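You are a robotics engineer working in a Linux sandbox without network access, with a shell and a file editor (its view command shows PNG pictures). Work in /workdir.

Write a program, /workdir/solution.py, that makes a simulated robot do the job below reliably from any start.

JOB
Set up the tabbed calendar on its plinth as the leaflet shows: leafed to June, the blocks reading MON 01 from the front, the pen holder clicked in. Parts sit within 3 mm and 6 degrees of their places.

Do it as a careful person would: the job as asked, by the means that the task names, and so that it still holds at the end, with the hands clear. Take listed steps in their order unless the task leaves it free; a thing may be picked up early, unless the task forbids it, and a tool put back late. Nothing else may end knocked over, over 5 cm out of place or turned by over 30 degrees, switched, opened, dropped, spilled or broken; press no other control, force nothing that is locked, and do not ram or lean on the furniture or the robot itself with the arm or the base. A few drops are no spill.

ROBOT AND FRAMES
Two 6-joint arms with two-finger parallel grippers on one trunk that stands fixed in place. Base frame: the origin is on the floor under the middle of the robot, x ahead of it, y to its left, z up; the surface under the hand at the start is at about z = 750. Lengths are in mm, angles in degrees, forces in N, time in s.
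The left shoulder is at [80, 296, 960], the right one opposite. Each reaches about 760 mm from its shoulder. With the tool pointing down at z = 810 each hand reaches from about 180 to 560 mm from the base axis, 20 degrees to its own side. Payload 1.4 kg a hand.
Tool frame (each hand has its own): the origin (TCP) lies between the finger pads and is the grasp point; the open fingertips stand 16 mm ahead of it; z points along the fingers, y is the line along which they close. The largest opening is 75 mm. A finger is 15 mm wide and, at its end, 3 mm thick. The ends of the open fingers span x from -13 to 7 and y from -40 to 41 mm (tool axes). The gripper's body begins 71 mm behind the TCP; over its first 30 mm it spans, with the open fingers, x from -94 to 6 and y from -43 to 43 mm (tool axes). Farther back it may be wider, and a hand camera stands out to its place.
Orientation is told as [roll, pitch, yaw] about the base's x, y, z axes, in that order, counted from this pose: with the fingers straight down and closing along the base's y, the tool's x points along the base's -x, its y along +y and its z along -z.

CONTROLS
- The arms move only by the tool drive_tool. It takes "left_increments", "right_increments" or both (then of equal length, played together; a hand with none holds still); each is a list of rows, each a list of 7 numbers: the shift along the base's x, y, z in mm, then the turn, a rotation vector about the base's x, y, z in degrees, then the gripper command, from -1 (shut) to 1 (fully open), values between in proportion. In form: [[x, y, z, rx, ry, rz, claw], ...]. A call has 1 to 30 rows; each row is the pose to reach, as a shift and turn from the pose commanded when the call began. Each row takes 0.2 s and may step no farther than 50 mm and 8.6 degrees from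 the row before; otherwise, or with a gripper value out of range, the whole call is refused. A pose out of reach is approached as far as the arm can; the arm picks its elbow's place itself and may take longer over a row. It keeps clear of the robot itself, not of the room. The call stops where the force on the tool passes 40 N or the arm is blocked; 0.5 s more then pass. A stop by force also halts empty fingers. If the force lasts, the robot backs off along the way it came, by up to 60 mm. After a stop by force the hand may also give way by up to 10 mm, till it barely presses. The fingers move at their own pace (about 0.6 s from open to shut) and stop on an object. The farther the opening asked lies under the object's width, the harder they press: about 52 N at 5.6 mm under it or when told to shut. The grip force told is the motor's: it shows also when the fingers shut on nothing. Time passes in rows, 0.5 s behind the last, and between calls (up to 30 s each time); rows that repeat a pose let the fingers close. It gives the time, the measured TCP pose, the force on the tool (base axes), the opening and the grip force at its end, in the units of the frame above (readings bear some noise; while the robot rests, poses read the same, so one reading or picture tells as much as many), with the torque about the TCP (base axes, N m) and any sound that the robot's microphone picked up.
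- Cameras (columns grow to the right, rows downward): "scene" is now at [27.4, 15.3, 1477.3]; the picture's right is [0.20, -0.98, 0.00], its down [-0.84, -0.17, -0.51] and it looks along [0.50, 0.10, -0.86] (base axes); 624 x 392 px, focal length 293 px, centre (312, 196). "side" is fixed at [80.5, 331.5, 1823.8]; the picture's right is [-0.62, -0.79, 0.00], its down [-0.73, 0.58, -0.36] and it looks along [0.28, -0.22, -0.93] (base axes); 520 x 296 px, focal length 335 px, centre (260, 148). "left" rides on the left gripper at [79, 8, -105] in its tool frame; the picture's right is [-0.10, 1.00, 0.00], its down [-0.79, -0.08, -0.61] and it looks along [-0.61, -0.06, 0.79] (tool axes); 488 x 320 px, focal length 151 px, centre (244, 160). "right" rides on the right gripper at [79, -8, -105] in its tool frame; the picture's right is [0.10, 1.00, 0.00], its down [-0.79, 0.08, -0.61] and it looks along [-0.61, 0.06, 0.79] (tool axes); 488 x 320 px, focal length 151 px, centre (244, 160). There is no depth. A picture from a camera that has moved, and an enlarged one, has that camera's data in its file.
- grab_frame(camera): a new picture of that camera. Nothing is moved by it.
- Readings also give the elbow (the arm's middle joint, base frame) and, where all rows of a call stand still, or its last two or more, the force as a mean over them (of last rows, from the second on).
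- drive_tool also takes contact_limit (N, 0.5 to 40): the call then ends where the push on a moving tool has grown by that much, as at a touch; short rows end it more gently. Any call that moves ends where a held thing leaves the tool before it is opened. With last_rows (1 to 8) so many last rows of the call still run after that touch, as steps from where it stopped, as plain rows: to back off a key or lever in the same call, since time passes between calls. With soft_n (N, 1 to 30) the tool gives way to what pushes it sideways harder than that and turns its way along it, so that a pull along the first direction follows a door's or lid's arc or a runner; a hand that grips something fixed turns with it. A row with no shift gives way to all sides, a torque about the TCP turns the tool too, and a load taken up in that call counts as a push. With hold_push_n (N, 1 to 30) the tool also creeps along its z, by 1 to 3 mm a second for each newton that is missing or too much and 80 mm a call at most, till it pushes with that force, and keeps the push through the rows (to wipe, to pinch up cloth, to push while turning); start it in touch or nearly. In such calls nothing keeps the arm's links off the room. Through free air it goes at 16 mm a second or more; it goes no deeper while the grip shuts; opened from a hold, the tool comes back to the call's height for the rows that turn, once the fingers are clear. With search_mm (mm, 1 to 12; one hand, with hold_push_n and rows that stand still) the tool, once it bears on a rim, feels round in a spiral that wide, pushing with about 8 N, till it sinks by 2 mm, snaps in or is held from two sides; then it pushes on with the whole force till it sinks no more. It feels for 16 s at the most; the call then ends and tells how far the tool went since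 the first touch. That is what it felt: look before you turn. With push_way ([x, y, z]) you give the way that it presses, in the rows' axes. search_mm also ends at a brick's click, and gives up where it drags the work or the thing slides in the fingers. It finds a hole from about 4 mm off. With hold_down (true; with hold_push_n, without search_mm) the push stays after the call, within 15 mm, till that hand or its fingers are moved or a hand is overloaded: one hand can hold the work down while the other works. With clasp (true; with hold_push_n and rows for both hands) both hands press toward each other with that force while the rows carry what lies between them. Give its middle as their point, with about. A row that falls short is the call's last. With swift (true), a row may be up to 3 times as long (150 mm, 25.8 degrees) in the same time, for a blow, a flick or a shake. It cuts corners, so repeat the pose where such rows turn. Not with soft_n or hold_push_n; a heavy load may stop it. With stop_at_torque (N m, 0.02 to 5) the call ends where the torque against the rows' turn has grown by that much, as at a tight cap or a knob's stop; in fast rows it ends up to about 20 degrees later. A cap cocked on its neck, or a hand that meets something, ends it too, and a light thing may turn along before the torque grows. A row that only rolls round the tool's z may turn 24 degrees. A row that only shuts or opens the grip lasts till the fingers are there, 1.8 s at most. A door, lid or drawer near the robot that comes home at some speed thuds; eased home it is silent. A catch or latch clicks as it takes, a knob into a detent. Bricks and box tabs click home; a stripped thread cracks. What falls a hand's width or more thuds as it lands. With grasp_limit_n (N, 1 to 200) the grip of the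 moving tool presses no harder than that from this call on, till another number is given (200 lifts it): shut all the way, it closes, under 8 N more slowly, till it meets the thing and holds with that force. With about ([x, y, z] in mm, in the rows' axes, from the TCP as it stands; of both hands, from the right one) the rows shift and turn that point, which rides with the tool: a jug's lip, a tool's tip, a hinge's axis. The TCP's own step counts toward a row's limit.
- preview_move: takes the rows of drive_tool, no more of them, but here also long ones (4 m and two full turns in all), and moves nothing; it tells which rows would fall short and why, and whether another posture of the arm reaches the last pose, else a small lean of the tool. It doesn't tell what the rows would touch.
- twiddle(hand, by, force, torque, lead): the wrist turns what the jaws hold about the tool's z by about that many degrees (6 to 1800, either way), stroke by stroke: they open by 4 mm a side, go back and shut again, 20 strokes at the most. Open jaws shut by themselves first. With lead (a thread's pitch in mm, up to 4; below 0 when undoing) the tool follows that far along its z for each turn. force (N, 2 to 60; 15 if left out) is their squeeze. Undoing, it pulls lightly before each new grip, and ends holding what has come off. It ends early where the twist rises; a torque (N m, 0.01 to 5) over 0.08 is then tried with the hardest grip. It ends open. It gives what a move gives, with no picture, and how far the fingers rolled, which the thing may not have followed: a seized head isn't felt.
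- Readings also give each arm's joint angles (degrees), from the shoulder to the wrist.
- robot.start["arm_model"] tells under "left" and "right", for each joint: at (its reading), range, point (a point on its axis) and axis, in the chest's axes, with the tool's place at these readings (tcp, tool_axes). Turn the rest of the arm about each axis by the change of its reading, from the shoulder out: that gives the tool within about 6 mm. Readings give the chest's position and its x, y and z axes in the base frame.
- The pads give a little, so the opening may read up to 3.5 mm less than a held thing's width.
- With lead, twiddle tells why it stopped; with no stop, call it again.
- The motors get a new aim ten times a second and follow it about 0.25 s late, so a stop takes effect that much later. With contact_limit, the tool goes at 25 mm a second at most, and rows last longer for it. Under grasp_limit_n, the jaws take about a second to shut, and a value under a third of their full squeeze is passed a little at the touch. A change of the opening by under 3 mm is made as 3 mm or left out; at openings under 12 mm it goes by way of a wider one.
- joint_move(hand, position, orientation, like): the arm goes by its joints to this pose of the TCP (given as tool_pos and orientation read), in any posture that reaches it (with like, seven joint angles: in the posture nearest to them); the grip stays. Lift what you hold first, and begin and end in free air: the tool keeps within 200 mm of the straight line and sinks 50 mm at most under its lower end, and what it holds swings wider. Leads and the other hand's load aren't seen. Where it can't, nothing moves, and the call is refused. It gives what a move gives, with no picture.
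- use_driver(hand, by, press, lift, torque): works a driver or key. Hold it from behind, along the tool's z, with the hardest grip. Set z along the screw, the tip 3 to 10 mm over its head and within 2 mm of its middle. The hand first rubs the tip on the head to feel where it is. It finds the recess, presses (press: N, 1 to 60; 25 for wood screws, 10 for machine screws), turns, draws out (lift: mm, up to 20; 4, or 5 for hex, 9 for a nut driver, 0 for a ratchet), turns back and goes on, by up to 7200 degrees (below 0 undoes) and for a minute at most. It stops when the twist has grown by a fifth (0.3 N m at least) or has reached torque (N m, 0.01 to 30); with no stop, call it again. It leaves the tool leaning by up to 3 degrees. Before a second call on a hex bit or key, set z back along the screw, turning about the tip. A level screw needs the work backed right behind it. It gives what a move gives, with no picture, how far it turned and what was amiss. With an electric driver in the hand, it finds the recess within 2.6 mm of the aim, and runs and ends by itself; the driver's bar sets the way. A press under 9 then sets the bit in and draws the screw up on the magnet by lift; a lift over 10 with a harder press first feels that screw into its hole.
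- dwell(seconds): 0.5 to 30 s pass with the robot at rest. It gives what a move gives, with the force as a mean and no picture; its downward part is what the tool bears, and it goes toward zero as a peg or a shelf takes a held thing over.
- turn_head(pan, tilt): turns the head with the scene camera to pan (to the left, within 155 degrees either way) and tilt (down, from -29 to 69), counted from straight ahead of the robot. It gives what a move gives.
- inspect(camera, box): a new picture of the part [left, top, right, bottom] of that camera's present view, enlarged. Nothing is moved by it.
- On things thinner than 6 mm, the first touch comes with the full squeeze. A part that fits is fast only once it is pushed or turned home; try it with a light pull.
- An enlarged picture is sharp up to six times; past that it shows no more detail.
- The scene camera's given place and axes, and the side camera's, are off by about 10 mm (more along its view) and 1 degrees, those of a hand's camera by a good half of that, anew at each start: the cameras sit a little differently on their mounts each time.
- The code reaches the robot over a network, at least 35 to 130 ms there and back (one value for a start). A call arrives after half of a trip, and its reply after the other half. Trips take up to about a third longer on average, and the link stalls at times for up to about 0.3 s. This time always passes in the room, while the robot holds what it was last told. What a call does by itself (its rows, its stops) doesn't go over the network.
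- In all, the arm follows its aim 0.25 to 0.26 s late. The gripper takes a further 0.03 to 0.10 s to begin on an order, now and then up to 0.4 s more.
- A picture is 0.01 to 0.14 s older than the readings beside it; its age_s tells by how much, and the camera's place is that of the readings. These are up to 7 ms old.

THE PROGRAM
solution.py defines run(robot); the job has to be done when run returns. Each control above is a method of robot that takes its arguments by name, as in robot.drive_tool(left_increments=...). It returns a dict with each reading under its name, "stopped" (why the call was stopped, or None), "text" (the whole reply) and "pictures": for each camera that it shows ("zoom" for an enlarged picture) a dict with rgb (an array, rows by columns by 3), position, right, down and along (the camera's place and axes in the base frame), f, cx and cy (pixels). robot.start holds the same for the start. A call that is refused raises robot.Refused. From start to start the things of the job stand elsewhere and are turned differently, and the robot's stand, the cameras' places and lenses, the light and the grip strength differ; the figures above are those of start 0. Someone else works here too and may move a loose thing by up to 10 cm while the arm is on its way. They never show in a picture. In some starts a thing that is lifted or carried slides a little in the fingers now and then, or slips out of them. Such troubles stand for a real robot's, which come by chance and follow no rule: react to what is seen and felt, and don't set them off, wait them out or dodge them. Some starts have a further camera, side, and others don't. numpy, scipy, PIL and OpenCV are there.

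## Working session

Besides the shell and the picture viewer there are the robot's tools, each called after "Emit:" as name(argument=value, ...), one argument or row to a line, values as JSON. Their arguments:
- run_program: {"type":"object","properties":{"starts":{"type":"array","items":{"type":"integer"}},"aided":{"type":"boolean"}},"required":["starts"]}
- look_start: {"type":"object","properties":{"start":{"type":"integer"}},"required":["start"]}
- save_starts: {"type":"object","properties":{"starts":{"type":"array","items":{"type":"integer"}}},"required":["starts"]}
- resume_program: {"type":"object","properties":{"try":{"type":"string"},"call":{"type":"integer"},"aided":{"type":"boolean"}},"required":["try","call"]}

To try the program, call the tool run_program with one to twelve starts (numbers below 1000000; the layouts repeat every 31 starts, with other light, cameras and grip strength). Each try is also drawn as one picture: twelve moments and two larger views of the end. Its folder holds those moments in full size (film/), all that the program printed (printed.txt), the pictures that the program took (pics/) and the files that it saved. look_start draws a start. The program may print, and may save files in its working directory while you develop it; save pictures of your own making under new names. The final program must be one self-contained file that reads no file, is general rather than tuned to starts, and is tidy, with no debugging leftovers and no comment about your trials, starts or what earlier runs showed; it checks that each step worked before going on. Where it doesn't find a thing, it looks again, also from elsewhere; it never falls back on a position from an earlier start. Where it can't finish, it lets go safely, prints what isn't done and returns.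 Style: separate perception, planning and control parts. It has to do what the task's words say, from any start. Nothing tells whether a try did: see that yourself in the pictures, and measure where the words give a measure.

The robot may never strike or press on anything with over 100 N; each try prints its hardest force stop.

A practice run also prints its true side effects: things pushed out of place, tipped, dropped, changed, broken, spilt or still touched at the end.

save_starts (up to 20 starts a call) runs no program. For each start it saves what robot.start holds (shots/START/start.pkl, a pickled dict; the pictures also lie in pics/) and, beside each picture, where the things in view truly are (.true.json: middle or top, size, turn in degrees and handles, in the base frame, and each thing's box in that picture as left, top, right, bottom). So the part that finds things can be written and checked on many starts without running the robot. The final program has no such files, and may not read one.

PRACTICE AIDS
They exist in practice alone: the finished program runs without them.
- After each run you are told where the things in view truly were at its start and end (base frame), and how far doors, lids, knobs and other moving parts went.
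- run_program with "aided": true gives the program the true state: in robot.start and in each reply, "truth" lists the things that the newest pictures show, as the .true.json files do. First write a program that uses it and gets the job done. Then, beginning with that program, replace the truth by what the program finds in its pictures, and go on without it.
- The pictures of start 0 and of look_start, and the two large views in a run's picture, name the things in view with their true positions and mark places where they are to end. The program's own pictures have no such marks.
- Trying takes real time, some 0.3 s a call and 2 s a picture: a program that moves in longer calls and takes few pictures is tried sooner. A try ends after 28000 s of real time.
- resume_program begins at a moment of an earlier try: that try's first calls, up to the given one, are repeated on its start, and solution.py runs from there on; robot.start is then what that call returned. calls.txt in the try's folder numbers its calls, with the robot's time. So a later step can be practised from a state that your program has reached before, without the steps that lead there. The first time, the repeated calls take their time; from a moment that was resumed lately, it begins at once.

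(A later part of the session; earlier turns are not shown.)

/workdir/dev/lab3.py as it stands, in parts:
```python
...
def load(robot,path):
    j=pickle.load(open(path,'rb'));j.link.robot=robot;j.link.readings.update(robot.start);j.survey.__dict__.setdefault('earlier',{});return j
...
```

```bash
cd /workdir && cat src/plans.py
```

```text
from room import *
# ======================================================================
# Planning: where things stand, and how the hands take and move them
# ======================================================================


class Layout(Room):
    """The poses of the things on the desk, kept together with the room that they take up."""

    def __init__(self):
        super().__init__()
        self.poses, self.bases = {}, {}

    def __getitem__(self, name):
        return self.poses[name]

    def note(self, name, frame):
        """Notes a thing's pose; what stands on it moves along."""
        riders = {each: frame @ inverse(self[name]) @ self[each] for each, base in self.bases.items() if base == name}
        self.poses[name] = frame
        self.put(name, frame, *SHAPES[name])
        if name in SEATS:
            self.bases[name] = self.base_under(frame)
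        elif name == "calendar" and tilt_of(frame) > 45:
            self.bases[name] = "plinth"
            self.add(name, frame @ BACK_BOARD, BACK_BOARD_BOX)
        elif name == "calendar":
            self.bases[name] = "pad"
            self.put("riser", frame, *SHAPES["riser"])
        for each, moved in riders.items():
            self.note(each, moved)

    def note_taken(self, name):
        self.remove(name)
        self.bases.pop(name, None)

    def base_under(self, frame):
        for base in {"plinth", "rack"} & self.poses.keys():
            if (np.abs(place_of(inverse(self[base]) @ frame)) < np.subtract(SHAPES[base][0][1], 5))[:2].all():
                return base
        return "pad"

    def socket_of(self, name):
        """The rack or the plinth, if this is a rod that stands in its hole there; else None."""
        base = self.bases.get(name)
        if (name, base) not in SOCKETS:
            return None
        local = inverse(self[base] @ SOCKETS[name, base][0]) @ self[name]
        return base if length(local[:2, 3]) < 5 and tilt_of(local) < 15 else None

    def on_plinth(self, name):
        """A thing's pose in the plinth's frame."""
        return inverse(self["plinth"]) @ self[name]

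    def corners(self, *names):
        """The corners of each box of these things."""
        return [transform(frame, box_corners(-half, half)) for name in names for frame, half in self.groups.get(name, ())]

    def seat(self, name):
        return self["plinth"] @ SEATS[name]

    def note_pad(self, frame):
        """Also closes the desk round the pad: the leaflet behind it, and the odds and ends beside it."""
        self.poses["pad"] = frame
        self.put("desk", frame, ([-1500, -900, -700], [1500, 900, 0]))
        self.put("surroundings", frame, ([-1500, 205, 0], [1500, 900, 40]), ([500, -170, 0], [1500, 900, 45]),
                 ([-900, -70, 0], [-650, 900, 325]))
        self.put("leaflet", frame @ offset(0, 175, -5) @ pose(rx(-25)), ([-220, 0, 0], [270, 200, 340]))


def balls_of(name, grip, spacing=20):
    """A thing as balls in the tool frame, when the tool has this pose in the thing's frame."""
    return moved_balls(inverse(grip), np.concatenate([surface_balls(*box, spacing) for box in SHAPES[name]]))


def tent_balls(grip):
    """The same for the calendar with its back board swung out."""
    return np.r_[balls_of("calendar", grip), moved_balls(inverse(grip) @ BACK_BOARD, surface_balls(*BACK_BOARD_BOX, 20))]


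def tip_at(rotation, place):
    return pose(rotation, place - rotation @ FINGERTIP)


FOOT_OPENING = 58.0
FOOT_POSTURES = [(slant, dip) for dip in (30, 35, 39, 43) for slant in (32, 24)]


def foot_grip(slant, dip=0.0):
    """The left hand on the calendar's lower edge, coming so many degrees from its left and from above."""
    return tip_at(rz(25 - slant) @ rx(-dip) @ rz(-25) @ axes_from(Y, -Z), np.array([-80, FOOT + 19, -4.4]))


def foot_approach(slant, dip):
    """From the front, till the lower finger is under the edge that overhangs the riser; then up."""
    under = shifted(foot_grip(slant, dip), [0, -3 - 0.1 * dip, -23.5]) @ offset(y=-FOOT_OPENING / 2)
    steps = ((-45, 60), (-28, 0), (0, 0), (11, 32), (15, 70), (15, 145))
    return [shifted(under, way * rz(-slant) @ Y + up * Z) for way, up in steps]


def ring_grip(x=22.0, y=-2.0, z=-1.0, slant=57.0, lean=35.0):
    """The right hand on the calendar's rings, coming from the right; x, y and z place its fingertips."""
    return tip_at(rx(lean) @ rz(-slant) @ axes_from(-Y, Z), np.array([x, y, z]))


RING_LOOKS = (ring_grip(20, -50, -3, 15, 85) @ offset(z=-150), ring_grip(125, -60, 85, 50))
RING_APPROACH = (ring_grip(55, 35, 60, 50), ring_grip(38, 40, 20), ring_grip(22, 25))


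def handover_poses():
    """Poses of the calendar in which the left hand may offer it."""
    for roll, height, y, x, yaw in itertools.product((20, 35), (960, 1000), (50, 0, 100), (460, 420, 380), (-130, -140, -120)):
        yield pose(rz(yaw) @ ry(roll), [x, y, height]) @ offset(y=85)


def leaf_pose(month, posture, angle, beside=0.0):
    """The shut fingers behind a month's tab, in the standing calendar's frame, with its leaf at this angle."""
    side = 1 - 2 * (month % 2)
    yaw, pitch = (np.interp(angle, (5, 80), ends) for ends in zip(*posture))
    rotation = STANDING[:3, :3].T @ axes_from(rz(-side * yaw) @ ry(-side * pitch) @ X * -side, side * Z)
    touch = [np.interp(angle, (0, 50, 90, 166), values)
             for values in ((4.5, 4.5, -22, -23), (0, 5 * side, 5 * side, 0), (-4, -4, -2, -2))]
    tab = rx(-angle) @ [side * (TAB_END - 1 + beside), tab_corners(month)[:, 1].mean(), 2]
    return pose(rotation, tab - rotation @ touch)


def leaf_stroke(month, posture):
    """The hand's poses for turning one leaf: ready, beside the tab, behind it, over the top and away."""
    behind = np.degrees(10 / tab_corners(month)[:, 1].mean())
    steps = [(22, 45), (behind, 28), *((angle, 0) for angle in np.r_[behind, 4:198:8]), (180, 45)]
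    return [leaf_pose(month, posture, *step) for step in steps]


# How far the fingers point back and down: at the tab, and over the top.
LEAF_POSTURES = [((yaw, pitch), (top, 15)) for top in (30, 41, 19, 52) for pitch in (22, 29, 36) for yaw in (35, 45, 25, 15)]


def nudge_touches(way):
    """Poses of the shut fingers, in the standing calendar's frame, that touch it for a push along way."""
    spot = transform(STANDING, [-way[0] * HALF_WIDTH, -122, -1] if way[0] else [0, -150, FRONT_FACE])
    for pitch, yaw, side in itertools.product((25, 35, 45, 55), (0, 15, -15, 30, -30), [-way[0]] if way[0] else (1, -1)):
        sine, cosine = np.sin(np.radians(pitch)), np.cos(np.radians(pitch))
        rotation = axes_from(cosine * rz(yaw) @ way - sine * Z, side * Z)
        yield inverse(STANDING) @ tip_at(rotation, spot - 3 * sine * way)


def nudge_stroke(touch, way):
    """The hand's poses for such a push: ready, before the touch, and touching."""
    along = STANDING[:3, :3].T @ np.array([way, Z]).T
    return [shifted(touch, along @ step) for step in ((-55, 40), (-8, 0), (0, 0))]


def rib_grip(way, lean):
    """A fingertip in each of the plinth's grooves."""
    depth = RECESS_DEPTH - 8 * np.sin(np.radians(abs(lean)))
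    return tip_at(ry(lean) @ rz(way) @ TOOL_DOWN, GROOVES.mean(0) * Y - depth * Z)


RIB_GRIPS = [rib_grip(way, lean) for lean in (0, 9, -9, 16, -16) for way in (0, 180)]


def can_set_on(arm, plinth):
    """Whether this arm has the reach to stand the calendar on a plinth in this pose."""
    return arm.hand.room_at(shifted(plinth @ SETTING @ ring_grip(), 45 * Z)) > 10


def plinth_ways(layout, setter):
    """Ways to turn the plinth toward the robot and bring it within the setter's reach, as lists of its poses.

    The fuller turns come first. It is turned where it stands if there is room, else drawn from under the
    calendar and turned in the air.
    """
    start, pad = layout["plinth"], layout["pad"]
    body = balls_of("plinth", np.eye(4))
    askew = abs(wrap(yaw_of(start) - yaw_of(pad)))

    def free(frames):
        return all(min(layout.gaps(moved_balls(frame, body), ("plinth", "desk")).values()) > 6 for frame in frames)

    def raised(frame):
        """Up, and toward the robot where nothing stands in the way."""
        rises = ([shifted(frame, share * (62 * Z - back * pad[:3, 1])) for share in (0.1, 0.4, 0.7, 1)] for back in (35, 15, 0))
        return next(filter(free, rises), [None])[-1]

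    slides = (shifted(start, right * pad[:3, 0]) for right in range(0, 70, 10))
    slid = next((frame for frame in slides if raised(frame) is not None), None)
    rise = None if slid is None else [shifted(start, 6 * Z), shifted(slid, 6 * Z), raised(slid)]
    for short, y, x, sign in itertools.product((0, 5, 20, 45, 80), (25, 5, -15, -40), (37, 15, 60), (1, -1)):
        end = pad @ pose(rz(sign * short), [x, y, PLINTH_TOP - PAD_TOP])
        if short < max(askew - 4, 1) and can_set_on(setter, end) and free([end]):
            low = [shifted(nudged(start, share * difference(end, start)), 6 * Z) for share in np.linspace(0, 1, 7)]
            if free(low[1:]):
                yield [*low, end]
            angle, above = wrap(yaw_of(end) - yaw_of(start)), raised(end)
            for whole in (angle, angle - 360 * np.sign(angle)) if rise and above is not None else ():
                turning = [pose(rz(yaw_of(start) + part), transform(pad, [35, min(y - 25, -15), 80])) for part in np.linspace(0, whole, 9)]
                yield [*rise, *turning, above, shifted(end, 6 * Z), end]


def plan_plinth_move(layout, arms):
    """The arm, its grip and the plinth's poses on the way, or None."""
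    def suits(arm, grip, frames):
        return arm.merit([frame @ grip for frame in frames], FULL_OPENING, ("plinth",), spare=3, gap=5) >= 1

    start = layout["plinth"]
    holds = [(arm, grip) for grip in RIB_GRIPS for arm in arms if suits(arm, grip, [start, shifted(start, 25 * Z)])]
    return next(((arm, grip, way) for way in plinth_ways(layout, arms[1]) for arm, grip in holds if suits(arm, grip, way[::-1])), None)


# Leafing draws the calendar to the left and to the front, so it is set down a little to the right and behind.
SETTING = offset(2.6, 0.6) @ STANDING
CALENDAR_FEET = np.array([[x, FOOT, -3] for x in (-70, 70)] + [transform(BACK_BOARD, [0, FOOT - HINGE[1], -3])])
CALENDAR_WAIST = np.array([[x, FOOT / 2, 0] for x in (-50, 50)])


def setting_error(calendar, points):
    """How far (mm) these points of the calendar are from where it is to be set, given its pose in the plinth's frame."""
    return float(np.linalg.norm(transform(calendar, points) - transform(SETTING, points), axis=1).max())


def calendar_miss(calendar):
    """The shift that takes the calendar's middle to its place, given its pose in the plinth's frame."""
    return (transform(STANDING, CALENDAR_WAIST) - transform(calendar, CALENDAR_WAIST)).mean(0) * [1, 1, 0]


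def in_grooves(calendar):
    misses = transform(calendar, CALENDAR_FEET) - transform(STANDING, CALENDAR_FEET)
    return bool(((misses > [-7, -6, -5]) & (misses < [7, 6, 3.3])).all())


LOW_THINGS = ("desk", "plinth", "rack", *BLOCK_SIZES)
BLOCK_GRIPS = [tip_at(axes_from(z, y), 1.5 * z) for axis in np.eye(3) for y in (axis, -axis)
               for z in turn(np.outer(range(0, 360, 15), y)) @ np.roll(axis, 1)]
BLOCK_TWISTS = [pose(rx(lean) @ rz(yaw), abs(lean) / 2.5 * Z) for lean in (0, 15, -15) for yaw in (0, 14, -14, 28, -28)]
BLOCK_STOPS = [pose(lying, 15 * Z) for lying in (np.eye(3), rx(90), rx(-90), ry(90), ry(-90))]
TAKING_SPARE, LEAVING_SPARE = 16.0, 6.0


def hover_for(name):
    return 70.0 if name == "pen" else 45.0


def opening_for(name, grip, spare=0.0):
    return min(float(np.abs(grip[:3, 1]) @ PART_SIZES[name]) + spare, FULL_OPENING)


def grip_merit(pilot, name, frame, grip, spare):
    """As Pilot.merit, for taking or leaving a small part in this pose; an upright hand counts for more."""
    goal = frame @ grip
    tilt = angle_between(goal[:3, 2], -Z)
    if tilt > (52 if name in BLOCK_SIZES else 77) or abs(goal[2, 1]) > 0.45:
        return -9.0
    opening = opening_for(name, grip, spare)
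    merit = pilot.merit([goal, shifted(goal, hover_for(name) * Z)], opening, (name, *LOW_THINGS), spare=22, gap=18)
    if merit > 0:
        merit = min(merit, pilot.clearance(pilot.hand.joints_for(goal), opening, (name,)) / 4)
    return merit * (1 - tilt / 200)


class Move:
    """How a small part is taken and where it goes.

    grip is the hand's pose in the part's frame, once the part is turned by twist where it stands:
    a round part is only thought so, a block is turned by the closing fingers. These come to it
    opened by spare more than its width. The part ends at the pose end in the frame of base, which
    is the plinth or the pad. dips lists the ways in which it can be felt into its seat.
    """

    def __init__(self, name, arm, grip, twist, spare, base, end, dips=()):
        self.name, self.arm, self.grip, self.twist, self.spare = name, arm, grip, twist, spare
        self.base, self.end, self.dips = base, end, list(dips)


def twisted(frame, twist):
    return shifted(twist @ pose(frame), place_of(frame))


def resting_poses(layout, name, stances):
    """Poses in which a part may be put down on the pad for a new grip, in one of these stances after the other."""
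    spots = transform(layout["pad"], [[x, y, 0] for x in range(-350, 400, 40) for y in range(-110, 60, 40)])
    radius = 75 if name == "pen" else 62
    free = [spot for spot in spots if min(layout.gaps(np.array([[*spot + 15 * Z, radius]]), (name, "desk")).values()) > 0]
    free.sort(key=lambda spot: length(spot - place_of(layout[name])) + 0.5 * abs(spot[0] - 400))
    for stance, spot, yaw in itertools.product(stances, free[:7:3], range(0, 360, 30)):
        yield pose(rz(yaw), spot) @ stance


def dip_poses(name, end, way):
    """A part's poses, in the plinth's frame, for feeling it into its seat by drawing it this way.

    It is tilted so that its foremost corner is lowest: over the seat, dipped in, drawn against the walls, and set upright.
    """
    if name in BLOCK_SIZES:
        corner, slope, above = BLOCK_SIZES[name] / 2 * (way - Z), 4.3 / BLOCK_SIZES[name] * way, 0
    else:
        corner, slope, above = PEG_RADIUS * way, 0.26 * way, PEG_LENGTH / 2 + 0.5
    tilted, home = turn(np.degrees(np.cross(Z, slope))), place_of(end) + corner + above * Z
    return [pose(rotation @ end[:3, :3], home + ahead * unit(way) + up * Z - rotation @ corner)
            for rotation, ahead, up in ((tilted, -7, 11), (tilted, -7, 0.5), (tilted, 5, 0), (np.eye(3), 3.5, 0))]


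def drawing_way(dip):
    return unit((place_of(dip[2]) - place_of(dip[1])) * [1, 1, 0])


def lowest_height(name, frame):
    if name == "holder":
        return float(frame[2, 3] - PEG_RADIUS * length(frame[:2, 2]))
    return float(transform(frame, box_corners(*SHAPES[name][0]))[:, 2].min())


def plan_dips(layout, arm, name, end, grip):
    """The ways in which a part can be felt into its seat in this grip. The holder is held best across the pads."""
    across = unit((end @ grip)[:3, 1] * [1, 1, 0])
    across *= -np.sign(across @ [-0.3, 1, 0])
    ways = np.array([[-1, -1, 0], [1, -1, 0], [-1, 1, 0], [1, 1, 0]]) if name in BLOCK_SIZES else [
        rz(angle) @ across for angle in (0, 180, 90, -90)]
    for dip in (dip_poses(name, end, way) for way in ways):
        if all(grip_merit(arm, name, layout["plinth"] @ frame, grip, 0) > 0.2 for frame in dip[1:3]):
            yield dip


def in_a_pocket(frame):
    return any(length(place_of(frame) - place_of(SEATS[name])) < 5 for name in POCKETS)


def plan_block_move(layout, arms, name):
    """A block's next move: into its pocket, or onto the pad where no one grip does for both ends."""
    def usable(frame, holds, spare, least):
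        merits = {(arm, k): grip_merit(arm, name, frame, BLOCK_GRIPS[k], spare) for arm, k in holds}
        return {hold: merit for hold, merit in merits.items() if merit > least}

    def shared(first, second):
        return max((hold for hold in first if hold in second), key=lambda hold: min(first[hold], second[hold]), default=None)

    every = list(itertools.product(arms, range(len(BLOCK_GRIPS))))
    seating = usable(layout.seat(name), every, LEAVING_SPARE, 0)
    seating = {(arm, k): merit for (arm, k), merit in seating.items()
               if any(plan_dips(layout, arm, name, SEATS[name], BLOCK_GRIPS[k]))}
    pocketed = in_a_pocket(layout.on_plinth(name))
    takes = [(twist, TAKING_SPARE + 0.4 * length(rotvec_of(twist))) for twist in (BLOCK_TWISTS[:1] if pocketed else BLOCK_TWISTS)]
    for least, (twist, spare) in itertools.product((0.35, 0.0), [*takes, (np.eye(4), LEAVING_SPARE)]):
        end = {hold: merit for hold, merit in seating.items() if merit > least}
        start = end and usable(twisted(layout[name], twist), every, spare, least)
        if hold := shared(start, end):
            arm, grip = hold[0], BLOCK_GRIPS[hold[1]]
            return Move(name, arm, grip, twist, spare, "plinth", SEATS[name], plan_dips(layout, arm, name, SEATS[name], grip))
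        for stop in resting_poses(layout, name, BLOCK_STOPS[:3] if name == "weekday" else BLOCK_STOPS) if start else ():
            hold = shared(start, usable(stop, start, TAKING_SPARE, least))
            if hold and (pocketed or tilt_of(layout[name]) - tilt_of(stop) > 45 or usable(stop, end, TAKING_SPARE, least)):
                return Move(name, hold[0], BLOCK_GRIPS[hold[1]], twist, spare, "pad", inverse(layout["pad"]) @ stop)
    return None


def has_fallen(name, frame):
    return name in ROD_SIZES and tilt_of(frame) > 45


def upright_rod_grips(name):
    turns = [ry(tilt) @ TOOL_DOWN for tilt in (0, -8, -15, -22, -30, -37, -45, 15, 30, 45)]
    return [pose(each, {"holder": 33, "pen": 92}[name] * Z - each @ [-4, 0, 4]) for each in turns]


def fallen_rod_grips(name):
    """Grips whose fingertips stop just short of what the rod lies on. The holder is also taken by its ends."""
    heights, depth = {"holder": ((33, 45), 7.5), "pen": ((85, 115, 45), 3.0)}[name]
    grips = [tip_at(ry(side * tilt) @ TOOL_DOWN, height * Z - side * (depth - 8 * abs(np.cos(np.radians(tilt)))) * X)
             for height in heights for tilt in (50, 60, 75, 90, 110, 130) for side in (-1, 1)]
    return grips + [tip_at(axes_from(X, side * Z), 28 * Z + depth * X) for side in (-1, 1) if name == "holder"]


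def plan_rod_move(layout, arms, name):
    """The next move of the holder or the pen. An upright hand sees and holds them best.

    A fallen holder is stood up on the pad first. Where no one grip does for both ends, a rod is laid down anew.
    """
    def usable(frame, holds, least=0.0):
        """For each hold that will do, its best twists with their merits."""
        twists = [pose(turn(angle * frame[:3, 2])) for angle in range(0, 360, 15)]
        merits = {(arm, k): np.array([grip_merit(arm, name, twisted(frame, twist), grips[k], spare) for twist in twists])
                  for arm, k in holds}
        return {hold: [(twists[i], each[i]) for i in np.argsort(-each)[:6] if each[i] > least]
                for hold, each in merits.items() if each.max() > least}

    def moves_to(base, frame):
        options = []
        for (arm, k), ends in usable(frame, start).items():
            twist, first = start[arm, k][0]
            for last, second in ends:
                move = Move(name, arm, grips[k], twist, spare, base, inverse(layout[base]) @ twisted(frame, last))
                options.append((min(first, second, 0.4) + tilt_of(move.end @ move.grip) / 150, move))
        return [move for _, move in sorted(options, key=lambda each: -each[0])]

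    fallen = has_fallen(name, layout[name])
    grips, spare = (fallen_rod_grips(name), 13) if fallen else (upright_rod_grips(name), 24)
    every = list(itertools.product(arms, range(len(grips))))
    start = usable(layout[name], every)
    stand = next(resting_poses(layout, name, [np.eye(4)]), None) if fallen and name == "holder" else None
    base, goal = ("plinth", layout.seat(name)) if stand is None else ("pad", stand)
    for move in moves_to(base, goal):
        plugged = (name, base) == ("holder", "plinth")
        move.dips = list(plan_dips(layout, move.arm, name, move.end, move.grip)) if plugged else []
        if move.dips or not plugged:
            return move
    ends = usable(goal, every, 0.25) if fallen and start else {}
    stops = [(max(each[0][1] for each in found.values()), stop) for stop in resting_poses(layout, name, STANCES[name][:1])
             if (found := usable(stop, ends))]
    return next((move for _, stop in sorted(stops, key=lambda each: -each[0]) for move in moves_to("pad", stop)), None)


def sits_in_seat(name, frame):
    """Whether a part, given in the plinth's frame, is where it belongs. The pen leans as it will."""
    shift, angle = {"holder": (5, 3.5), "pen": (6, 9)}.get(name, (3.2, 6.5))
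    turned = length(rotvec_of(frame)) if name in BLOCK_SIZES else tilt_of(frame)
    return length(place_of(frame) - place_of(SEATS[name])) < shift and turned < angle
```

```bash
cd /workdir && cat dev/wrap.py; cat tr sm; ls runs | tail -30
```

```text
import sys; sys.path.insert(0,'/workdir/dev')
from lab3 import *
#!/bin/bash
# tr RUN from to
awk -v a=$2 -v b=$3 '{ if ($1 ~ /^[0-9]+$/) { if ($1>b) exit; p=($1>=a) } if (p) print }' /workdir/runs/$1/trace.txt | sed -E 's#/send2##; s/ +/ /g; s/\[ /[/g' | cut -c1-170
#!/bin/bash
# sm RUN : short summary of the checks and attempts
for r in "$@"; do d=$(ls -d /workdir/runs/$r*); for x in $d; do echo "== $(basename $x)"; grep -E '^##|HALT' $x/log.txt | awk '/^## (is_ready|get_ready|plinth_is_handy True|calendar_stands False|turn_leaf|seat_.* None|shows_june False)/{next} /is_seated.*False \[ *-?[0-9][0-9][0-9]/{next} {print}' | sed -E 's/ +/ /g; s/^## //; s/\[ /[/g' | awk '{ if ($1 ~ /is_seated/ && !last) {sub(/ t [0-9.]+ .*/,"")} print }' | cut -c1-170; grep '^## ' $x/log.txt | grep -E 'cale\[' | tail -1 | sed -E 's/.* t [0-9.]+ /END /; s/ +/ /g; s/\[ /[/g'; done; done
071_start62
071_start64
071_start66
071_start67
071_start74
071_start75
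071_start77
072_start50
073_start50
074_start20
074_start21
074_start22
074_start23
074_start24
074_start25
074_start26
074_start27
074_start28
074_start29
075_start24
075_start29
076_start24
077_start24
078_start24
079_start21
079_start24
079_start29
079_start60
080_start29
081_start29
```

```bash
cd /workdir && cat dev/lab3.py; ls runs/079_start29 | head -50; cat runs/079_start29/printed.txt | tail -5; grep -n '##' runs/079_start29/log.txt | tail -12 | cut -c1-260
```

```text
import sys; sys.path.insert(0,'/workdir/src'); sys.path.insert(0,'/workdir/dev')
import pickle,os,time,traceback
import job as _job,cell as _cell,eyes as _eyes,vision as _vision,arms as _arms
from job import *
np.set_printoptions(precision=1,suppress=True,linewidth=200)
LOG=open('log.txt','a') if '/runs/' in os.getcwd() else sys.stdout
def log(*a,**k): print(*a,file=LOG,flush=True,**k)
def truth(link,name,k=0):
    t=[t for t in link.readings.get('truth',[]) if t['name']==name]
    return t[k] if len(t)>k else None
def tr(link,*names):
    for t in link.readings.get('truth',[]):
        if any(n in t['name'] for n in names): log('   T',t['name'],t['centre'],t.get('yaw',''),t.get('tilt',''),t.get('now',''))
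def draw(view,pairs,scale=1.5):
    im=cv2.resize(view.rgb.astype(np.uint8)[:,:,::-1],None,fx=scale,fy=scale,interpolation=cv2.INTER_CUBIC)
    for model,T in pairs:
        _,px,_,_=edge_pieces(view,model,T)
        for a,b in px: cv2.line(im,tuple(((a*scale-.5)*16).astype(int)),tuple(((b*scale-.5)*16).astype(int)),(0,255,0),1,cv2.LINE_AA,4)
    return im
_n=[0];DUMP=[0]
def snap(view,*pairs,tag='',**more):
    _n[0]+=1;cv2.imwrite(f'dbg_{_n[0]:03d}_{tag}.jpg',draw(view,pairs))
    pickle.dump(dict(rgb=view.rgb.astype(np.uint8),f=view.focal,cx=view.centre[0],cy=view.centre[1],camera=view.camera,free=view.free,**more),open(f'view_{_n[0]:03d}.pkl','wb'))
def load_view(path):
    d=pickle.load(open(path,'rb'));v=View(d,d['camera']);v.free=d['free'];return v,d
_locate=_vision.locate
def traced(view,model,guess,doubt,*a,**k):
    fit=_locate(view,model,guess,doubt,*a,**k);f=sys._getframe(1);who=f.f_code.co_name
    while who in('sight','locate_block'): f=f.f_back;who=f.f_code.co_name
    if 'name' in f.f_locals: who+='_'+str(f.f_locals['name'])
    if DUMP[0] or fit.support<0.5: snap(view,(model,fit.frame),tag=who,guess=guess,frame=fit.frame,doubt=doubt)
    else: _n[0]+=1
    log(f' [{_n[0]}]',who,round(fit.support,2),fit.count,difference(fit.frame,guess),'sp',fit.spread[:3]);return fit
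if '/runs/' in os.getcwd():
    for m in list(sys.modules.values()):
        if getattr(m,'locate',None) is _locate: m.locate=traced
    _send=Hand.send
    def send(s,aims,**o):
        r=_send(s,aims,**o)
        if s.halted: log('  HALT',s.name,s.halted,s.link.readings.get(s.halted,''),s.joints)
        return r
    Hand.send=send
def save(j,name):
    r=j.link.robot;j.link.robot=None;j.link.readings.pop('pictures',None);pickle.dump(j,open(name+'.pkl','wb'));j.link.robot=r
def load(robot,path):
    j=pickle.load(open(path,'rb'));j.link.robot=robot;j.link.readings.update(robot.start);j.survey.__dict__.setdefault('earlier',{});return j
if '/runs/' in os.getcwd():
    TRACE=open('trace.txt','a');_call=Link.call
    def call(s,control,**a):
        r=_call(s,control,**a)
        if control not in('inspect','grab_frame'):
            h='left' if 'left_increments' in a else 'right';R=s.readings;f=sys._getframe(1);names=[]
            while f and len(names)<6:
                if f.f_code.co_name not in('send','follow','run','<module>'): names.append(f.f_code.co_name)
                if f.f_code.co_name=='run': break
                f=f.f_back
            print(s.robot._n-1,R['clock'],h[0],len(a.get(h+'_increments',[])),'/'.join(names[:3][::-1]),R[h+'_tool_pos'],R[h+'_orientation'],'w',R[h+'_gripper_width'],R[h+'_grip_force'],'F',R[h+'_force'],r.get('stopped') or '',r.get('heard',''),*[f'{k}:{r[k]}' for k in r if k not in s.robot.start and k not in('stopped','text','pictures','truth','heard') and 'allow' not in k and 'mean' not in k],file=TRACE,flush=True)
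        return r
    Link.call=call
    _settle=Hand.settle
    def settle(s,goal,point=None,*a,**k):
        r=_settle(s,goal,point,*a,**k);c=offset(*(FINGERTIP if point is None else point));print('   settled',r,difference(goal@c,s.pose@c),file=TRACE,flush=True);return r
    Hand.settle=settle
if '/runs/' in os.getcwd():
    JL=open('joints.txt','a');_send2=Hand.send
    def send2(s,aims,**o):
        q0=s.joints;r=_send2(s,aims,**o);q=s.joints;a=s.chain.solve(s.aim,q)[0];b=s.chain.solve(aims[-2],q)[0] if len(aims)>1 else q0
        print(s.link.robot._n-1,int(s.name=='left'),len(aims),int(r),round(s.opening,1),*np.r_[q0,q,a,b,s.leads.ravel()].round(3),file=JL,flush=True);return r
    Hand.send=send2

TRUE={'tabbed calendar':(-17.6,11.3,82.8),'weekday block':place_of(SEATS['weekday']),'pen holder':place_of(SEATS['holder'])+[0,0,28],'desk pen':place_of(SEATS['pen'])+[0,0,67]}
def true_state(j):
    T=j.link.readings.get('truth',[]);p=[t for t in T if t['name']=='calendar plinth'];out=[]
    if not p: return ''
    P=pose(rz(p[0]['yaw']),np.array(p[0]['centre'])+[0,0,9])
    for t in T:
        if t['name'] in TRUE or t['name']=='date cube':
            c=transform(inverse(P),t['centre']);d=min((c-g for g in([TRUE[t['name']]] if t['name'] in TRUE else[place_of(SEATS[k]) for k in('white','red')])),key=length)
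            if length(d)<40: out.append(f"{t['name'].split()[-1][:4]}{d} {wrap(t['yaw']-p[0]['yaw']):.0f}/{t.get('tilt',0):.0f}")
    return ' '.join(out)
if '/runs/' in os.getcwd():
    _ach=Job.achieve;_k=[0]
    def nm(f): return f.__name__ if hasattr(f,'__name__') else f.func.__name__+'_'+f.args[0]
    def ach(j,is_done,attempt,tries):
        def w(f,check):
            def g():
                try: r=f()
                except Trouble as e:
                    log('## TROUBLE',nm(f),e,'call',j.link.robot._n-1,'t',j.link.readings['clock'],[round(a.hand.opening,1) for a in j.arms])
                    for a in j.arms:
                        if not a.parked: snap(a.camera.look(),tag='trouble_'+a.name)
                    snap(j.survey.head.look(),tag='trouble_head',truth=j.link.readings.get('truth'));raise
                k=f.args[0] if hasattr(f,'args') else 'calendar' if 'plinth'==j.layout.bases.get('calendar') else None
                m=difference(j.layout.on_plinth(k),SEATS.get(k,STANDING)) if check and k else ''
                if check and k=='calendar': m=f"{-calendar_miss(j.layout.on_plinth(k))} m{j.survey.month}"
                log('##',nm(f),r,m,'call',j.link.robot._n-1,'t',j.link.readings['clock'],true_state(j) if check else '')
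                if check: save(j,f'state_{j.link.robot._n-1}')
                return r
            return g
        return _ach(j,w(is_done,1),w(attempt,0),tries)
    Job.achieve=ach
def resume(robot,path):
    j=load(robot,path);undone=j.do();j.withdraw();print(undone);return j
def true_of(j,name):
    T=j.link.readings.get('truth',[]);p=[t for t in T if t['name']=='calendar plinth']
    key={'weekday':'weekday block','holder':'pen holder','pen':'desk pen'}.get(name,'date cube')
    if not p: return None
    P=pose(rz(p[0]['yaw']),np.array(p[0]['centre'])+[0,0,9]);c=[(transform(inverse(P),t['centre']),t) for t in T if t['name']==key]
    if not c: return None
    c,t=min(c,key=lambda e:length((e[0]-place_of(SEATS[name]))[:2]));return c,wrap(t['yaw']-p[0]['yaw']),t.get('tilt',0)
if '/runs/' in os.getcwd():
    _bring=Job.bring
    def bring(j,move,near):
        base=_bring(j,move,near);t=true_of(j,move.name)
        if t and move.base=='plinth':
            b=inverse(base)@move.arm.hand.pose@inverse(j.grip);mid={'holder':28,'pen':67}.get(move.name,0)
            log('## hover',move.name,move.arm.name,'true-believed',t[0]-transform(b,[0,0,mid]),'tilt',t[2],round(tilt_of(b)),'toolz',(inverse(base)@move.arm.hand.pose)[:3,2],'grip',difference(j.grip,move.grip),'call',j.link.robot._n-1)
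            j.base_seen=base;save(j,f'hover_{j.link.robot._n-1}')
        return base
    Job.bring=bring
    _press=Hand.press
    def press(s,goal,force,rows=1):
        r=_press(s,goal,force,rows);j=sys._getframe(1).f_locals.get('self');t=isinstance(j,Job) and true_of(j,j.move.name)
        if t: print('   pressed',np.array(force),'off goal',difference(s.pose,goal),'true',t[0]-place_of(SEATS[j.move.name]),t[1:],file=TRACE,flush=True)
        return r
    Hand.press=press
if '/runs/' in os.getcwd():
    _touch=Job.touch_plinth
    def touch_plinth(j,move,near):
        base=_touch(j,move,near);t=true_of(j,move.name)
        if t: log('## touched true-believed',t[0]-transform(inverse(base)@move.arm.hand.pose@inverse(j.grip),[0,0,28]),'shift',place_of(base)-place_of(j.base_seen),'call',j.link.robot._n-1)
        return base
    Job.touch_plinth=touch_plinth
calls.txt
dbg_015_sight_block_weekday.jpg
dbg_016_sight_block_weekday.jpg
dbg_017_sight_block_weekday.jpg
dbg_018_sight_block_weekday.jpg
dbg_086_sight_block_weekday.jpg
film
film.png
hover_238.pkl
hover_282.pkl
hover_314.pkl
hover_361.pkl
hover_412.pkl
joints.txt
log.txt
pics
printed.txt
solution.py
state_147.pkl
state_148.pkl
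state_160.pkl
state_171.pkl
state_182.pkl
state_195.pkl
state_2.pkl
state_205.pkl
state_206.pkl
state_208.pkl
state_250.pkl
state_252.pkl
state_295.pkl
state_297.pkl
state_327.pkl
state_330.pkl
state_385.pkl
state_388.pkl
state_426.pkl
state_427.pkl
state_428.pkl
state_430.pkl
state_432.pkl
state_434.pkl
state_437.pkl
state_440.pkl
state_49.pkl
state_50.pkl
state_81.pkl
trace.txt
view_015.pkl
view_016.pkl
The calendar is set up.
160:## is_seated_holder True [0.3 0.5 0.4 3.2 0.7 0. ] call 385 t 492.5 cube[-0.4 -0.2 -0.3] 0/0 cale[ 0.8 -1.  -0.8] 0/76 bloc[-0.5 -1.2 -0.3] 0/0 cube[-0.4  0.1 -0.3] 0/0 hold[1. 0. 1.] 0/4
164:## is_seated_pen False [163.  127.  -18.7   1.    1.6   1.3] call 388 t 492.5 cube[-0.4 -0.2 -0.3] 0/0 cale[ 0.8 -1.  -0.8] 0/76 bloc[-0.5 -1.2 -0.3] 0/0 cube[-0.4  0.1 -0.3] 0/0 hold[1. 0. 1.] 0/4
171:## hover pen right true-believed [ 1.2 -2.2 -5.1] tilt 2 0 toolz [ 0.   0.5 -0.9] grip [-0.4  0.2  0.3 -0.  -0.5 -0. ] call 412
174:## seat_pen None  call 421 t 535.6 
178:## is_seated_pen True [ 0.3 -0.1 -0.1  1.6  0.4  0. ] call 426 t 540.6 cube[-0.4 -0.2 -0.3] 0/0 cale[ 0.8 -1.  -0.8] 0/76 bloc[-0.5 -1.2 -0.3] 0/0 cube[-0.4  0.1 -0.3] 0/0 pen[ 0.9 -3.   1. ] 14/3 hold[1. 0. 1.] 0/2
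181:## shows_june True [ 1.3 -0.3  0. ] m5 call 427 t 540.6 cube[-0.4 -0.2 -0.3] 0/0 cale[ 0.8 -1.  -0.8] 0/76 bloc[-0.5 -1.2 -0.3] 0/0 cube[-0.4  0.1 -0.3] 0/0 pen[ 0.9 -3.   1. ] 14/3 hold[1. 0. 1.] 0/2
184:## calendar_is_centred True [ 1.3 -0.3  0. ] m5 call 428 t 540.6 cube[-0.4 -0.2 -0.3] 0/0 cale[ 0.8 -1.  -0.8] 0/76 bloc[-0.5 -1.2 -0.3] 0/0 cube[-0.4  0.1 -0.3] 0/0 pen[ 0.9 -3.   1. ] 14/3 hold[1. 0. 1.] 0/2
187:## is_seated_weekday True [-0.5 -0.1 -0.2  0.9 -3.  -1.1] call 430 t 540.6 cube[-0.4 -0.2 -0.3] 0/0 cale[ 0.8 -1.  -0.8] 0/76 bloc[-0.5 -1.2 -0.3] 0/0 cube[-0.4  0.1 -0.3] 0/0 pen[ 0.9 -3.   1. ] 14/3 hold[1. 0. 1.] 0/2
190:## is_seated_white True [-0.5 -0.5  0.2  0.4  0.8 -0.2] call 432 t 540.6 cube[-0.4 -0.2 -0.3] 0/0 cale[ 0.8 -1.  -0.8] 0/76 bloc[-0.5 -1.2 -0.3] 0/0 cube[-0.4  0.1 -0.3] 0/0 pen[ 0.9 -3.   1. ] 14/3 hold[1. 0. 1.] 0/2
193:## is_seated_red True [-0.5 -0.7  0.2 -0.   0.6 -0. ] call 434 t 540.6 cube[-0.4 -0.2 -0.3] 0/0 cale[ 0.8 -1.  -0.8] 0/76 bloc[-0.5 -1.2 -0.3] 0/0 cube[-0.4  0.1 -0.3] 0/0 pen[ 0.9 -3.   1. ] 14/3 hold[1. 0. 1.] 0/2
197:## is_seated_holder True [ 0.2  0.4  0.2  1.2  0.4 -0. ] call 437 t 540.6 cube[-0.4 -0.2 -0.3] 0/0 cale[ 0.8 -1.  -0.8] 0/76 bloc[-0.5 -1.2 -0.3] 0/0 cube[-0.4  0.1 -0.3] 0/0 pen[ 0.9 -3.   1. ] 14/3 hold[1. 0. 1.] 0/2
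201:## is_seated_pen True [ 0.5 -0.4 -0.1 -0.4  0.4  0. ] call 440 t 540.6 cube[-0.4 -0.2 -0.3] 0/0 cale[ 0.8 -1.  -0.8] 0/76 bloc[-0.5 -1.2 -0.3] 0/0 cube[-0.4  0.1 -0.3] 0/0 pen[ 0.9 -3.   1. ] 14/3 hold[1. 0. 1.] 0/2
```

```bash
cd /workdir && grep -n -iE 'holder|PEG_|BORE|HOLE' src/parts.py | cut -c1-200; cat src/cell.py | head -150
```

```text
16:HOLE = np.array([134.1, -53.4, 0])
38:# Holder, pen and rack frames: origin in the middle of the underside, z up.
42:          "holder": [([-12, -12, 0], [12, 12, 14]), ([-9, -9, 14], [9, 9, 56])],
46:PEG_RADIUS, PEG_LENGTH, BORE_DEPTH = 5.0, 10.0, 40.0
47:ROD_SIZES = {"holder": np.array([18.0, 18, 56]), "pen": np.array([10.0, 10, 134])}
52:         "holder": offset(*HOLE - PEG_LENGTH * Z), "pen": offset(*HOLE + 6 * Z)}
54:# The holes that the rods stand in: a rod's pose there, how much of it is hidden, and its play.
55:SOCKETS = {("holder", "rack"): (offset(-28, 0, 24), 10, (1, 1, 0.7, 0.7, 0.7, 0.1)),
56:           ("holder", "plinth"): (SEATS["holder"], 10, (0.5, 0.5, 0.5, 3, 3, 0.1)),
62:           "holder": [pose(ry(94), [-28, 0, 13]), pose(ry(-94), [28, 0, 13]), np.eye(4), pose(ry(180), 56 * Z)],
110:    return edges.add(Edges().ring(-0.8, 5.5, DARKER, count=10), offset(*HOLE))
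268:def holder_edges():
269:    """The tube with its mouth and bore, and the collar with the bevel above it."""
276:def bare_holder_edges():
277:    """The same with all that shows when it is in no hole: its peg and its ends."""
278:    edges = Edges(4).tube(1, PEG_LENGTH - 1, PEG_RADIUS, PLAIN).tube(PEG_LENGTH, 14, 12.1, PLAIN)
280:    return edges.add(holder_edges(), np.eye(4))
313:EDGES = {"plinth": plinth_edges(14), "calendar": calendar_edges(0), "holder": holder_edges(), "pen": pen_edges(),
317:PLINTH_WITH_HOLDER = plinth_edges(7).add(EDGES["holder"], SEATS["holder"])
318:LOOSE_EDGES = {"holder": [bare_holder_edges()], "pen": [EDGES["pen"]],
from plans import *
# ======================================================================
# Control: the robot at its desk
# ======================================================================


class Trouble(Exception):
    """A step did not work."""


def need(condition, what):
    if not condition:
        raise Trouble(what)


class Arm(Pilot):
    """A hand with its camera and its planner."""

    def __init__(self, link, name, room):
        hand = Hand(link, name)
        super().__init__(hand, HandCamera(hand), room)
        self.name, self.side = name, 1 if name == "left" else -1
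        self.rest = pose(TOOL_DOWN, [250, self.side * 490, 1010])
        self.calibrated, self.width = False, 0.0

    def park(self):
        """Takes the hand out of the head's view; what it carries keeps its attitude."""
        if len(self.load):
            places = itertools.product((400, 340, 460), self.side * np.array([420, 340, 260]), (1020, 980))
            return self.go(self.best(pose(self.hand.pose, place) for place in places), pace=0.6)
        return self.parked or self.go(self.rest)

    @property
    def parked(self):
        return length(difference(self.rest, self.hand.pose)) < 25

    def sight(self, model, guess, least, slack=0.0, hidden=()):
        """As Camera.sight, for a part that may have moved by slack (mm)."""
        doubt = self.hand.doubt_at(place_of(guess)) + slack * np.array([1, 1, 0.3, 0.1, 0.1, 0.4])
        return self.camera.sight(model, guess, doubt, least, hidden)

    def close_in(self, grip, before, within=1.0):
        """Comes to rest exactly on the pose before a grip, then goes straight on to the grip."""
        hand = self.hand
        need(hand.glide(before, pace=0.6), f"the {self.name} hand was held up")
        hand.settle(before, within=np.multiply(within, FINE), tries=4)
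        need(hand.glide(grip, pace=0.3), f"the {self.name} hand was held up")
        hand.settle(grip, within=np.multiply(1.5 * within, FINE), tries=2)

    def holds(self, width, leeway=2.5):
        return abs(self.hand.opening - width) < leeway

    def carry(self, balls):
        self.load, self.width = balls, self.hand.opening

    @property
    def carries(self):
        """Whether what the hand took is still between its fingers."""
        return len(self.load) > 0 and self.holds(self.width)

    def back_off(self):
        """Frees a hand that carries nothing from whatever it touches."""
        hand = self.hand
        if not self.carries and not self.parked:
            self.let_go(hand.opening + 14 if hand.claw == -1 and hand.opening > 1.5 else hand.opening)
        self.load = self.load if self.carries else self.load[:0]

    def put_down(self, spots):
        """Lets go of the load just over the spot where it can be brought lowest."""
        for height, spot in itertools.product(range(10, 260, 10), spots):
            goal = pose(self.hand.pose, spot + height * Z)
            if self.merit([goal], spare=1, gap=1) > 0 and self.go(goal, pace=0.5):
                return self.let_go(self.hand.opening + 25)

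    def let_go(self, opening, back=50.0):
        self.hand.relax()
        self.hand.open_to(opening)
        self.load = self.load[:0]
        self.hand.glide(self.hand.pose @ offset(z=-back), pace=0.5)

    def telling_pose(self, target):
        """Of some free poses that show the target, the one that tells most about the joints' offsets."""
        options = []
        for _ in range(60):
            yaw, pitch, roll = self.chance.uniform([-15, 10, -85], [85, 55, 85]) * [-self.side, -1, 1]
            goal = self.camera.aimed(rz(yaw) @ ry(pitch) @ rz(roll) @ TOOL_DOWN, target, self.chance.uniform(260, 320))
            if self.merit([goal], spare=14, gap=55) >= 1:
                spread = self.hand.spread_at(self.hand.joints_for(goal), place_of(goal))
                travel = np.abs(self.hand.joints_for(goal) - self.hand.joints).max()
                options.append((np.linalg.slogdet(spread)[1] - travel / 250, goal))
        return max(options, key=lambda option: option[0])[1] if options else None

    def calibrate(self, plinth, hidden=()):
        """Learns the camera's mount and the joints' offsets by looking at the plinth from several sides."""
        self.hand.forget_offsets()
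        measured, looks = self.camera.measure_mount(), 0
        for _ in range(10):
            goal = self.telling_pose(place_of(plinth))
            if goal is not None and self.go(goal):
                measured = measured or self.camera.measure_mount()
                seen = self.sight(EDGES["plinth"], plinth, 0.65, hidden=hidden)
                if measured and seen is not None:
                    self.hand.learn_offsets(seen, plinth)
                    looks += 1
            if looks == 5:
                break
        need(looks >= 3, f"the {self.name} hand could not see the plinth")
```

```bash
cd /workdir && ./tr 079_start29 361 385; ./tr 079_start29 412 426
```

```text
361 465.3 r 1 settle/settle [460.5, 11.6, 816.0] [17.7, -35.2, -5.2] w 17.9 59.7 F [0.3, 0.9, 0.1] 
 settled True [0.3 -1. -1.2 -0.1 0.3 -0.2]
362 466.9 r 5 press/press [462.8, 11.9, 811.1] [18.2, -35.5, -5.6] w 17.9 60.1 F [-1.3, -0.8, 6.5] 
 pressed [-0. -0. -1.5] off goal [1.9 1.2 8.2 0.5 -0.7 0.1] true [-10.9 9.2 38. ] (2.0, 17)
363 467.9 r 2 touch_plinth/glide [452.7, 7.3, 813.9] [17.3, -34.6, -5.1] w 17.9 59.9 F [3.2, 1.5, -2.4] 
364 468.6 r 1 plug_in/glide [453.2, -0.9, 815.8] [17.3, -34.8, -4.8] w 17.9 59.8 F [4.3, 4.2, -2.4] 
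365 469.4 r 1 settle/settle [453.7, 0.1, 815.9] [17.4, -35.0, -4.9] w 17.9 59.6 F [-1.4, -1.4, 0.3] 
366 470.2 r 1 settle/settle [453.6, -0.4, 815.8] [17.2, -35.0, -4.9] w 17.9 59.9 F [-1.0, 0.1, -1.0] 
 settled True [0.2 -0.1 0.5 0.2 0.1 -0.2]
367 471.5 r 4 press/press [454.0, -0.9, 810.5] [17.4, -35.1, -5.2] w 17.9 60.2 F [-0.9, -1.1, 5.5] 
 pressed [-0. -0. -1.5] off goal [-0.3 -0.3 2.2 -0.1 -0.2 0. ] true [2. 0. 37.] (1.0, 16)
368 473.2 r 5 press/press [454.8, -8.9, 808.4] [17.8, -34.9, -5.4] w 17.9 59.7 F [2.6, 5.5, 2.7] 
 pressed [0.1 -3. -1.5] off goal [0. 3.9 0.6 0.3 0. 0. ] true [7. -0.1 35. ] (2.0, 16)
369 474.6 r 4 press/press [453.3, 1.3, 808.6] [0.2, -35.3, 3.8] w 17.9 60.2 F [-4.0, -0.8, 3.6] 
 pressed [0. -1.5 -3. ] off goal [-0.9 3.1 1.7 0.6 0.1 0.3] true [1. 0. 35.] (1.0, 5)
370 475.8 r 3 press/press [451.1, 3.6, 806.8] [0.1, -35.2, 3.7] w 17.9 60.0 F [-2.2, -1.3, 12.2] 
 pressed [-0. -0. -7.] off goal [-2.1 1.5 5.5 0.5 0.2 0.2] true [1. -1. 35.] (0.0, 5)
371 476.5 r 1 press/press [450.9, 2.7, 802.4] [0.0, -34.8, 3.8] w 17.9 59.8 F [-0.1, 1.1, 14.0] 
 pressed [-0. -0. -11.] off goal [-2.4 0.6 1.1 0.4 0.6 0.2] true [1. -1. 31.] (0.0, 5)
372 477.3 r 1 press/press [449.2, 2.2, 798.7] [-0.4, -34.3, 4.1] w 17.9 60.4 F [-1.0, -1.9, 17.9] snap
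 pressed [-0. -0. -15.] off goal [-4.1 0.1 -2.5 0.1 1.1 0.3] true [1. -1. 29.] (0.0, 5)
373 478.3 r 2 press_home/relax [452.3, 3.9, 803.0] [-0.1, -35.2, 3.9] w 17.9 60.2 F [-3.1, -2.2, 1.2] 
374 479.6 r 1 press_home/open_to [452.8, 3.1, 803.3] [-0.1, -35.2, 3.8] w 18.7 7.4 F [-0.8, 0.1, 1.1] 
375 481.0 r 2 press/press [451.2, 4.4, 796.3] [0.0, -35.2, 4.0] w 18.9 6.0 F [-0.1, -0.4, 8.2] 
 pressed [-0. -0. -5.] off goal [-1.1 0.5 5.3 0.1 0. 0.2] true [1. 0. 29.] (0.0, 4)
376 482.0 r 2 press/press [451.1, 2.8, 793.9] [0.0, -34.9, 4.0] w 18.9 5.8 F [-0.5, -0.1, 14.2] 
 pressed [-0. -0. -12.] off goal [-1.2 -1.1 2.9 0.1 0.3 0.1] true [1. 0. 29.] (0.0, 4)
377 483.1 r 3 press/press [445.4, 2.8, 789.9] [-0.5, -34.1, 4.5] w 18.9 6.2 F [-0.8, -2.2, 21.8] 
 pressed [-0. -0. -20.] off goal [-6.9 -1.2 -0.9 -0.4 1.1 0.4] true [1. 0. 29.] (0.0, 4)
378 484.3 r 3 leave/relax [451.9, 4.6, 797.1] [0.0, -35.6, 3.9] w 18.9 6.3 F [-1.2, -0.4, 4.4] 
379 485.3 r 1 leave/open_to [452.1, 4.6, 797.2] [0.0, -35.5, 3.9] w 38.0 0.1 F [1.1, 0.8, 0.3] 
380 486.7 r 4 leave/glide [451.7, 2.7, 840.5] [-0.4, -35.1, 4.0] w 38.0 0.1 F [-0.4, -0.8, -3.7] 
381 491.1 r 18 park/go [289.2, -480.0, 1038.5] [-7.2, -6.1, 3.7] w 38.0 0.1 F [2.2, -0.7, 1.4] 
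382 492.5 r 4 park/go [248.2, -509.0, 1011.0] [-0.7, -1.3, 2.7] w 38.0 0.0 F [-0.6, 2.5, -1.5] 
412 523.4 r 1 settle/settle [445.6, -0.1, 924.1] [0.0, -34.0, 3.4] w 8.8 60.0 F [1.4, 0.6, 0.7] 
 settled True [-0.3 0.3 -0.3 -0.2 -0.3 0.3]
413 525.2 r 6 put_in_holder/glide [455.0, 2.9, 915.3] [-0.4, -34.5, 4.1] w 8.8 60.1 F [-2.0, -2.0, -0.2] 
 settled True [-0.6 -0.9 -2.1 0.1 0.2 -0.1]
414 527.2 r 7 put_in_holder/glide [453.1, 1.6, 898.2] [-0.6, -34.0, 4.2] w 8.8 59.8 F [0.3, 0.4, 2.0] 
416 528.7 r 1 put_in_holder/open_to [453.0, 1.7, 897.2] [-0.5, -34.2, 4.1] w 9.5 7.7 F [0.5, 1.8, 2.1] 
417 531.4 r 9 put_in_holder/glide [458.0, 2.1, 879.5] [-0.1, -31.7, 3.8] w 9.5 7.6 F [0.2, -0.1, 1.6] 
418 532.1 r 1 press/press [457.7, 2.1, 878.9] [-0.1, -31.6, 3.8] w 9.5 7.5 F [1.3, 1.4, 4.2] 
 pressed [-0. -0. -1.5] off goal [0.6 0.4 4.9 0.1 -0.3 -0. ] true [1. 0. 68.] (16.0, 1)
419 532.9 r 1 leave/relax [456.9, 3.2, 879.9] [-0.2, -31.7, 4.0] w 9.5 7.0 F [0.0, -0.2, 0.7] 
420 533.9 r 1 leave/open_to [457.3, 2.8, 879.9] [-0.2, -31.7, 4.0] w 30.6 0.1 F [-0.4, -0.5, 0.5] 
421 535.6 r 6 leave/glide [457.2, 2.2, 944.0] [-0.5, -31.3, 4.2] w 30.6 0.0 F [-0.9, -0.6, -2.4] 
422 539.9 r 18 park/go [259.5, -502.6, 1013.2] [-2.0, -1.4, 2.6] w 30.6 0.0 F [4.2, -1.6, 1.6] 
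423 540.6 r 1 park/go [247.3, -507.9, 1013.9] [-0.9, -1.1, 2.4] w 30.6 0.0 F [2.2, -1.5, 1.8] 
```

```bash
cd /workdir && python3 - <<'E'
import json,glob
f=sorted(glob.glob('shots/0/pics/*scene*.true.json')+glob.glob('shots/0/*scene*.true.json'))
print(f)
d=json.load(open(f[0]))
for t in (d if isinstance(d,list) else d.get('things',d)):
    if 'pen' in str(t.get('name')) or 'plinth' in str(t.get('name')): print(t)
E
./py - <<'E'
from lab3 import *
j=pickle.load(open('/workdir/runs/079_start29/state_385.pkl','rb'))
for t in j.link.readings['truth']:
    if 'pen' in t['name'] or 'plinth' in t['name']: print(t)
E
```

```text
['shots/0/pics/000_scene.true.json']
{'name': 'calendar plinth', 'centre': [469.0, 116.0, 764.0], 'size': [325.0, 180.0, 18.0], 'yaw': -90.0, 'tilt': 0, 'foot_top_z': [755.0, 773.0], 'box': [249, 150, 371, 222]}
{'name': 'desk pen', 'centre': [540.0, -177.0, 827.0], 'size': [10.0, 10.0, 134.0], 'yaw': -90.0, 'tilt': 2, 'foot_top_z': [760.0, 894.0], 'box': [414, 152, 431, 177]}
{'name': 'pen holder', 'centre': [541.0, -119.0, 807.0], 'size': [24.0, 24.0, 56.0], 'yaw': -90.0, 'tilt': 0, 'foot_top_z': [779.0, 835.0], 'box': [392, 160, 403, 176]}
{'name': 'pen', 'centre': [440.0, -510.0, 755.0], 'size': [142.0, 12.0, 10.0], 'yaw': -10.0, 'tilt': 0, 'foot_top_z': [750.0, 760.0], 'box': [535, 211, 541, 257]}
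{'name': 'pen', 'centre': [400.0, -555.0, 755.0], 'size': [142.0, 12.0, 10.0], 'yaw': 5.0, 'tilt': 0, 'foot_top_z': [750.0, 760.0], 'box': [554, 240, 569, 277]}
{'name': 'calendar plinth', 'centre': [512.0, 135.0, 764.0], 'size': [325.0, 180.0, 18.0], 'yaw': -89.0, 'tilt': 0, 'foot_top_z': [755.0, 773.0]}
{'name': 'desk pen', 'centre': [591.0, -161.0, 827.0], 'size': [10.0, 10.0, 134.0], 'yaw': -87.0, 'tilt': 2, 'foot_top_z': [760.0, 894.0]}
{'name': 'pen holder', 'centre': [461.0, -1.0, 792.0], 'size': [24.0, 24.0, 56.0], 'yaw': -89.0, 'tilt': 4, 'foot_top_z': [763.0, 821.0]}
{'name': 'pen', 'centre': [450.0, -555.0, 755.0], 'size': [142.0, 12.0, 10.0], 'yaw': 5.0, 'tilt': 0, 'foot_top_z': [750.0, 760.0]}
{'name': 'pen', 'centre': [490.0, -510.0, 755.0], 'size': [142.0, 12.0, 10.0], 'yaw': -10.0, 'tilt': 0, 'foot_top_z': [750.0, 760.0]}<stdin>:2: DeprecationWarning: Pickle, copy, and deepcopy support will be removed from itertools in Python 3.14.
```

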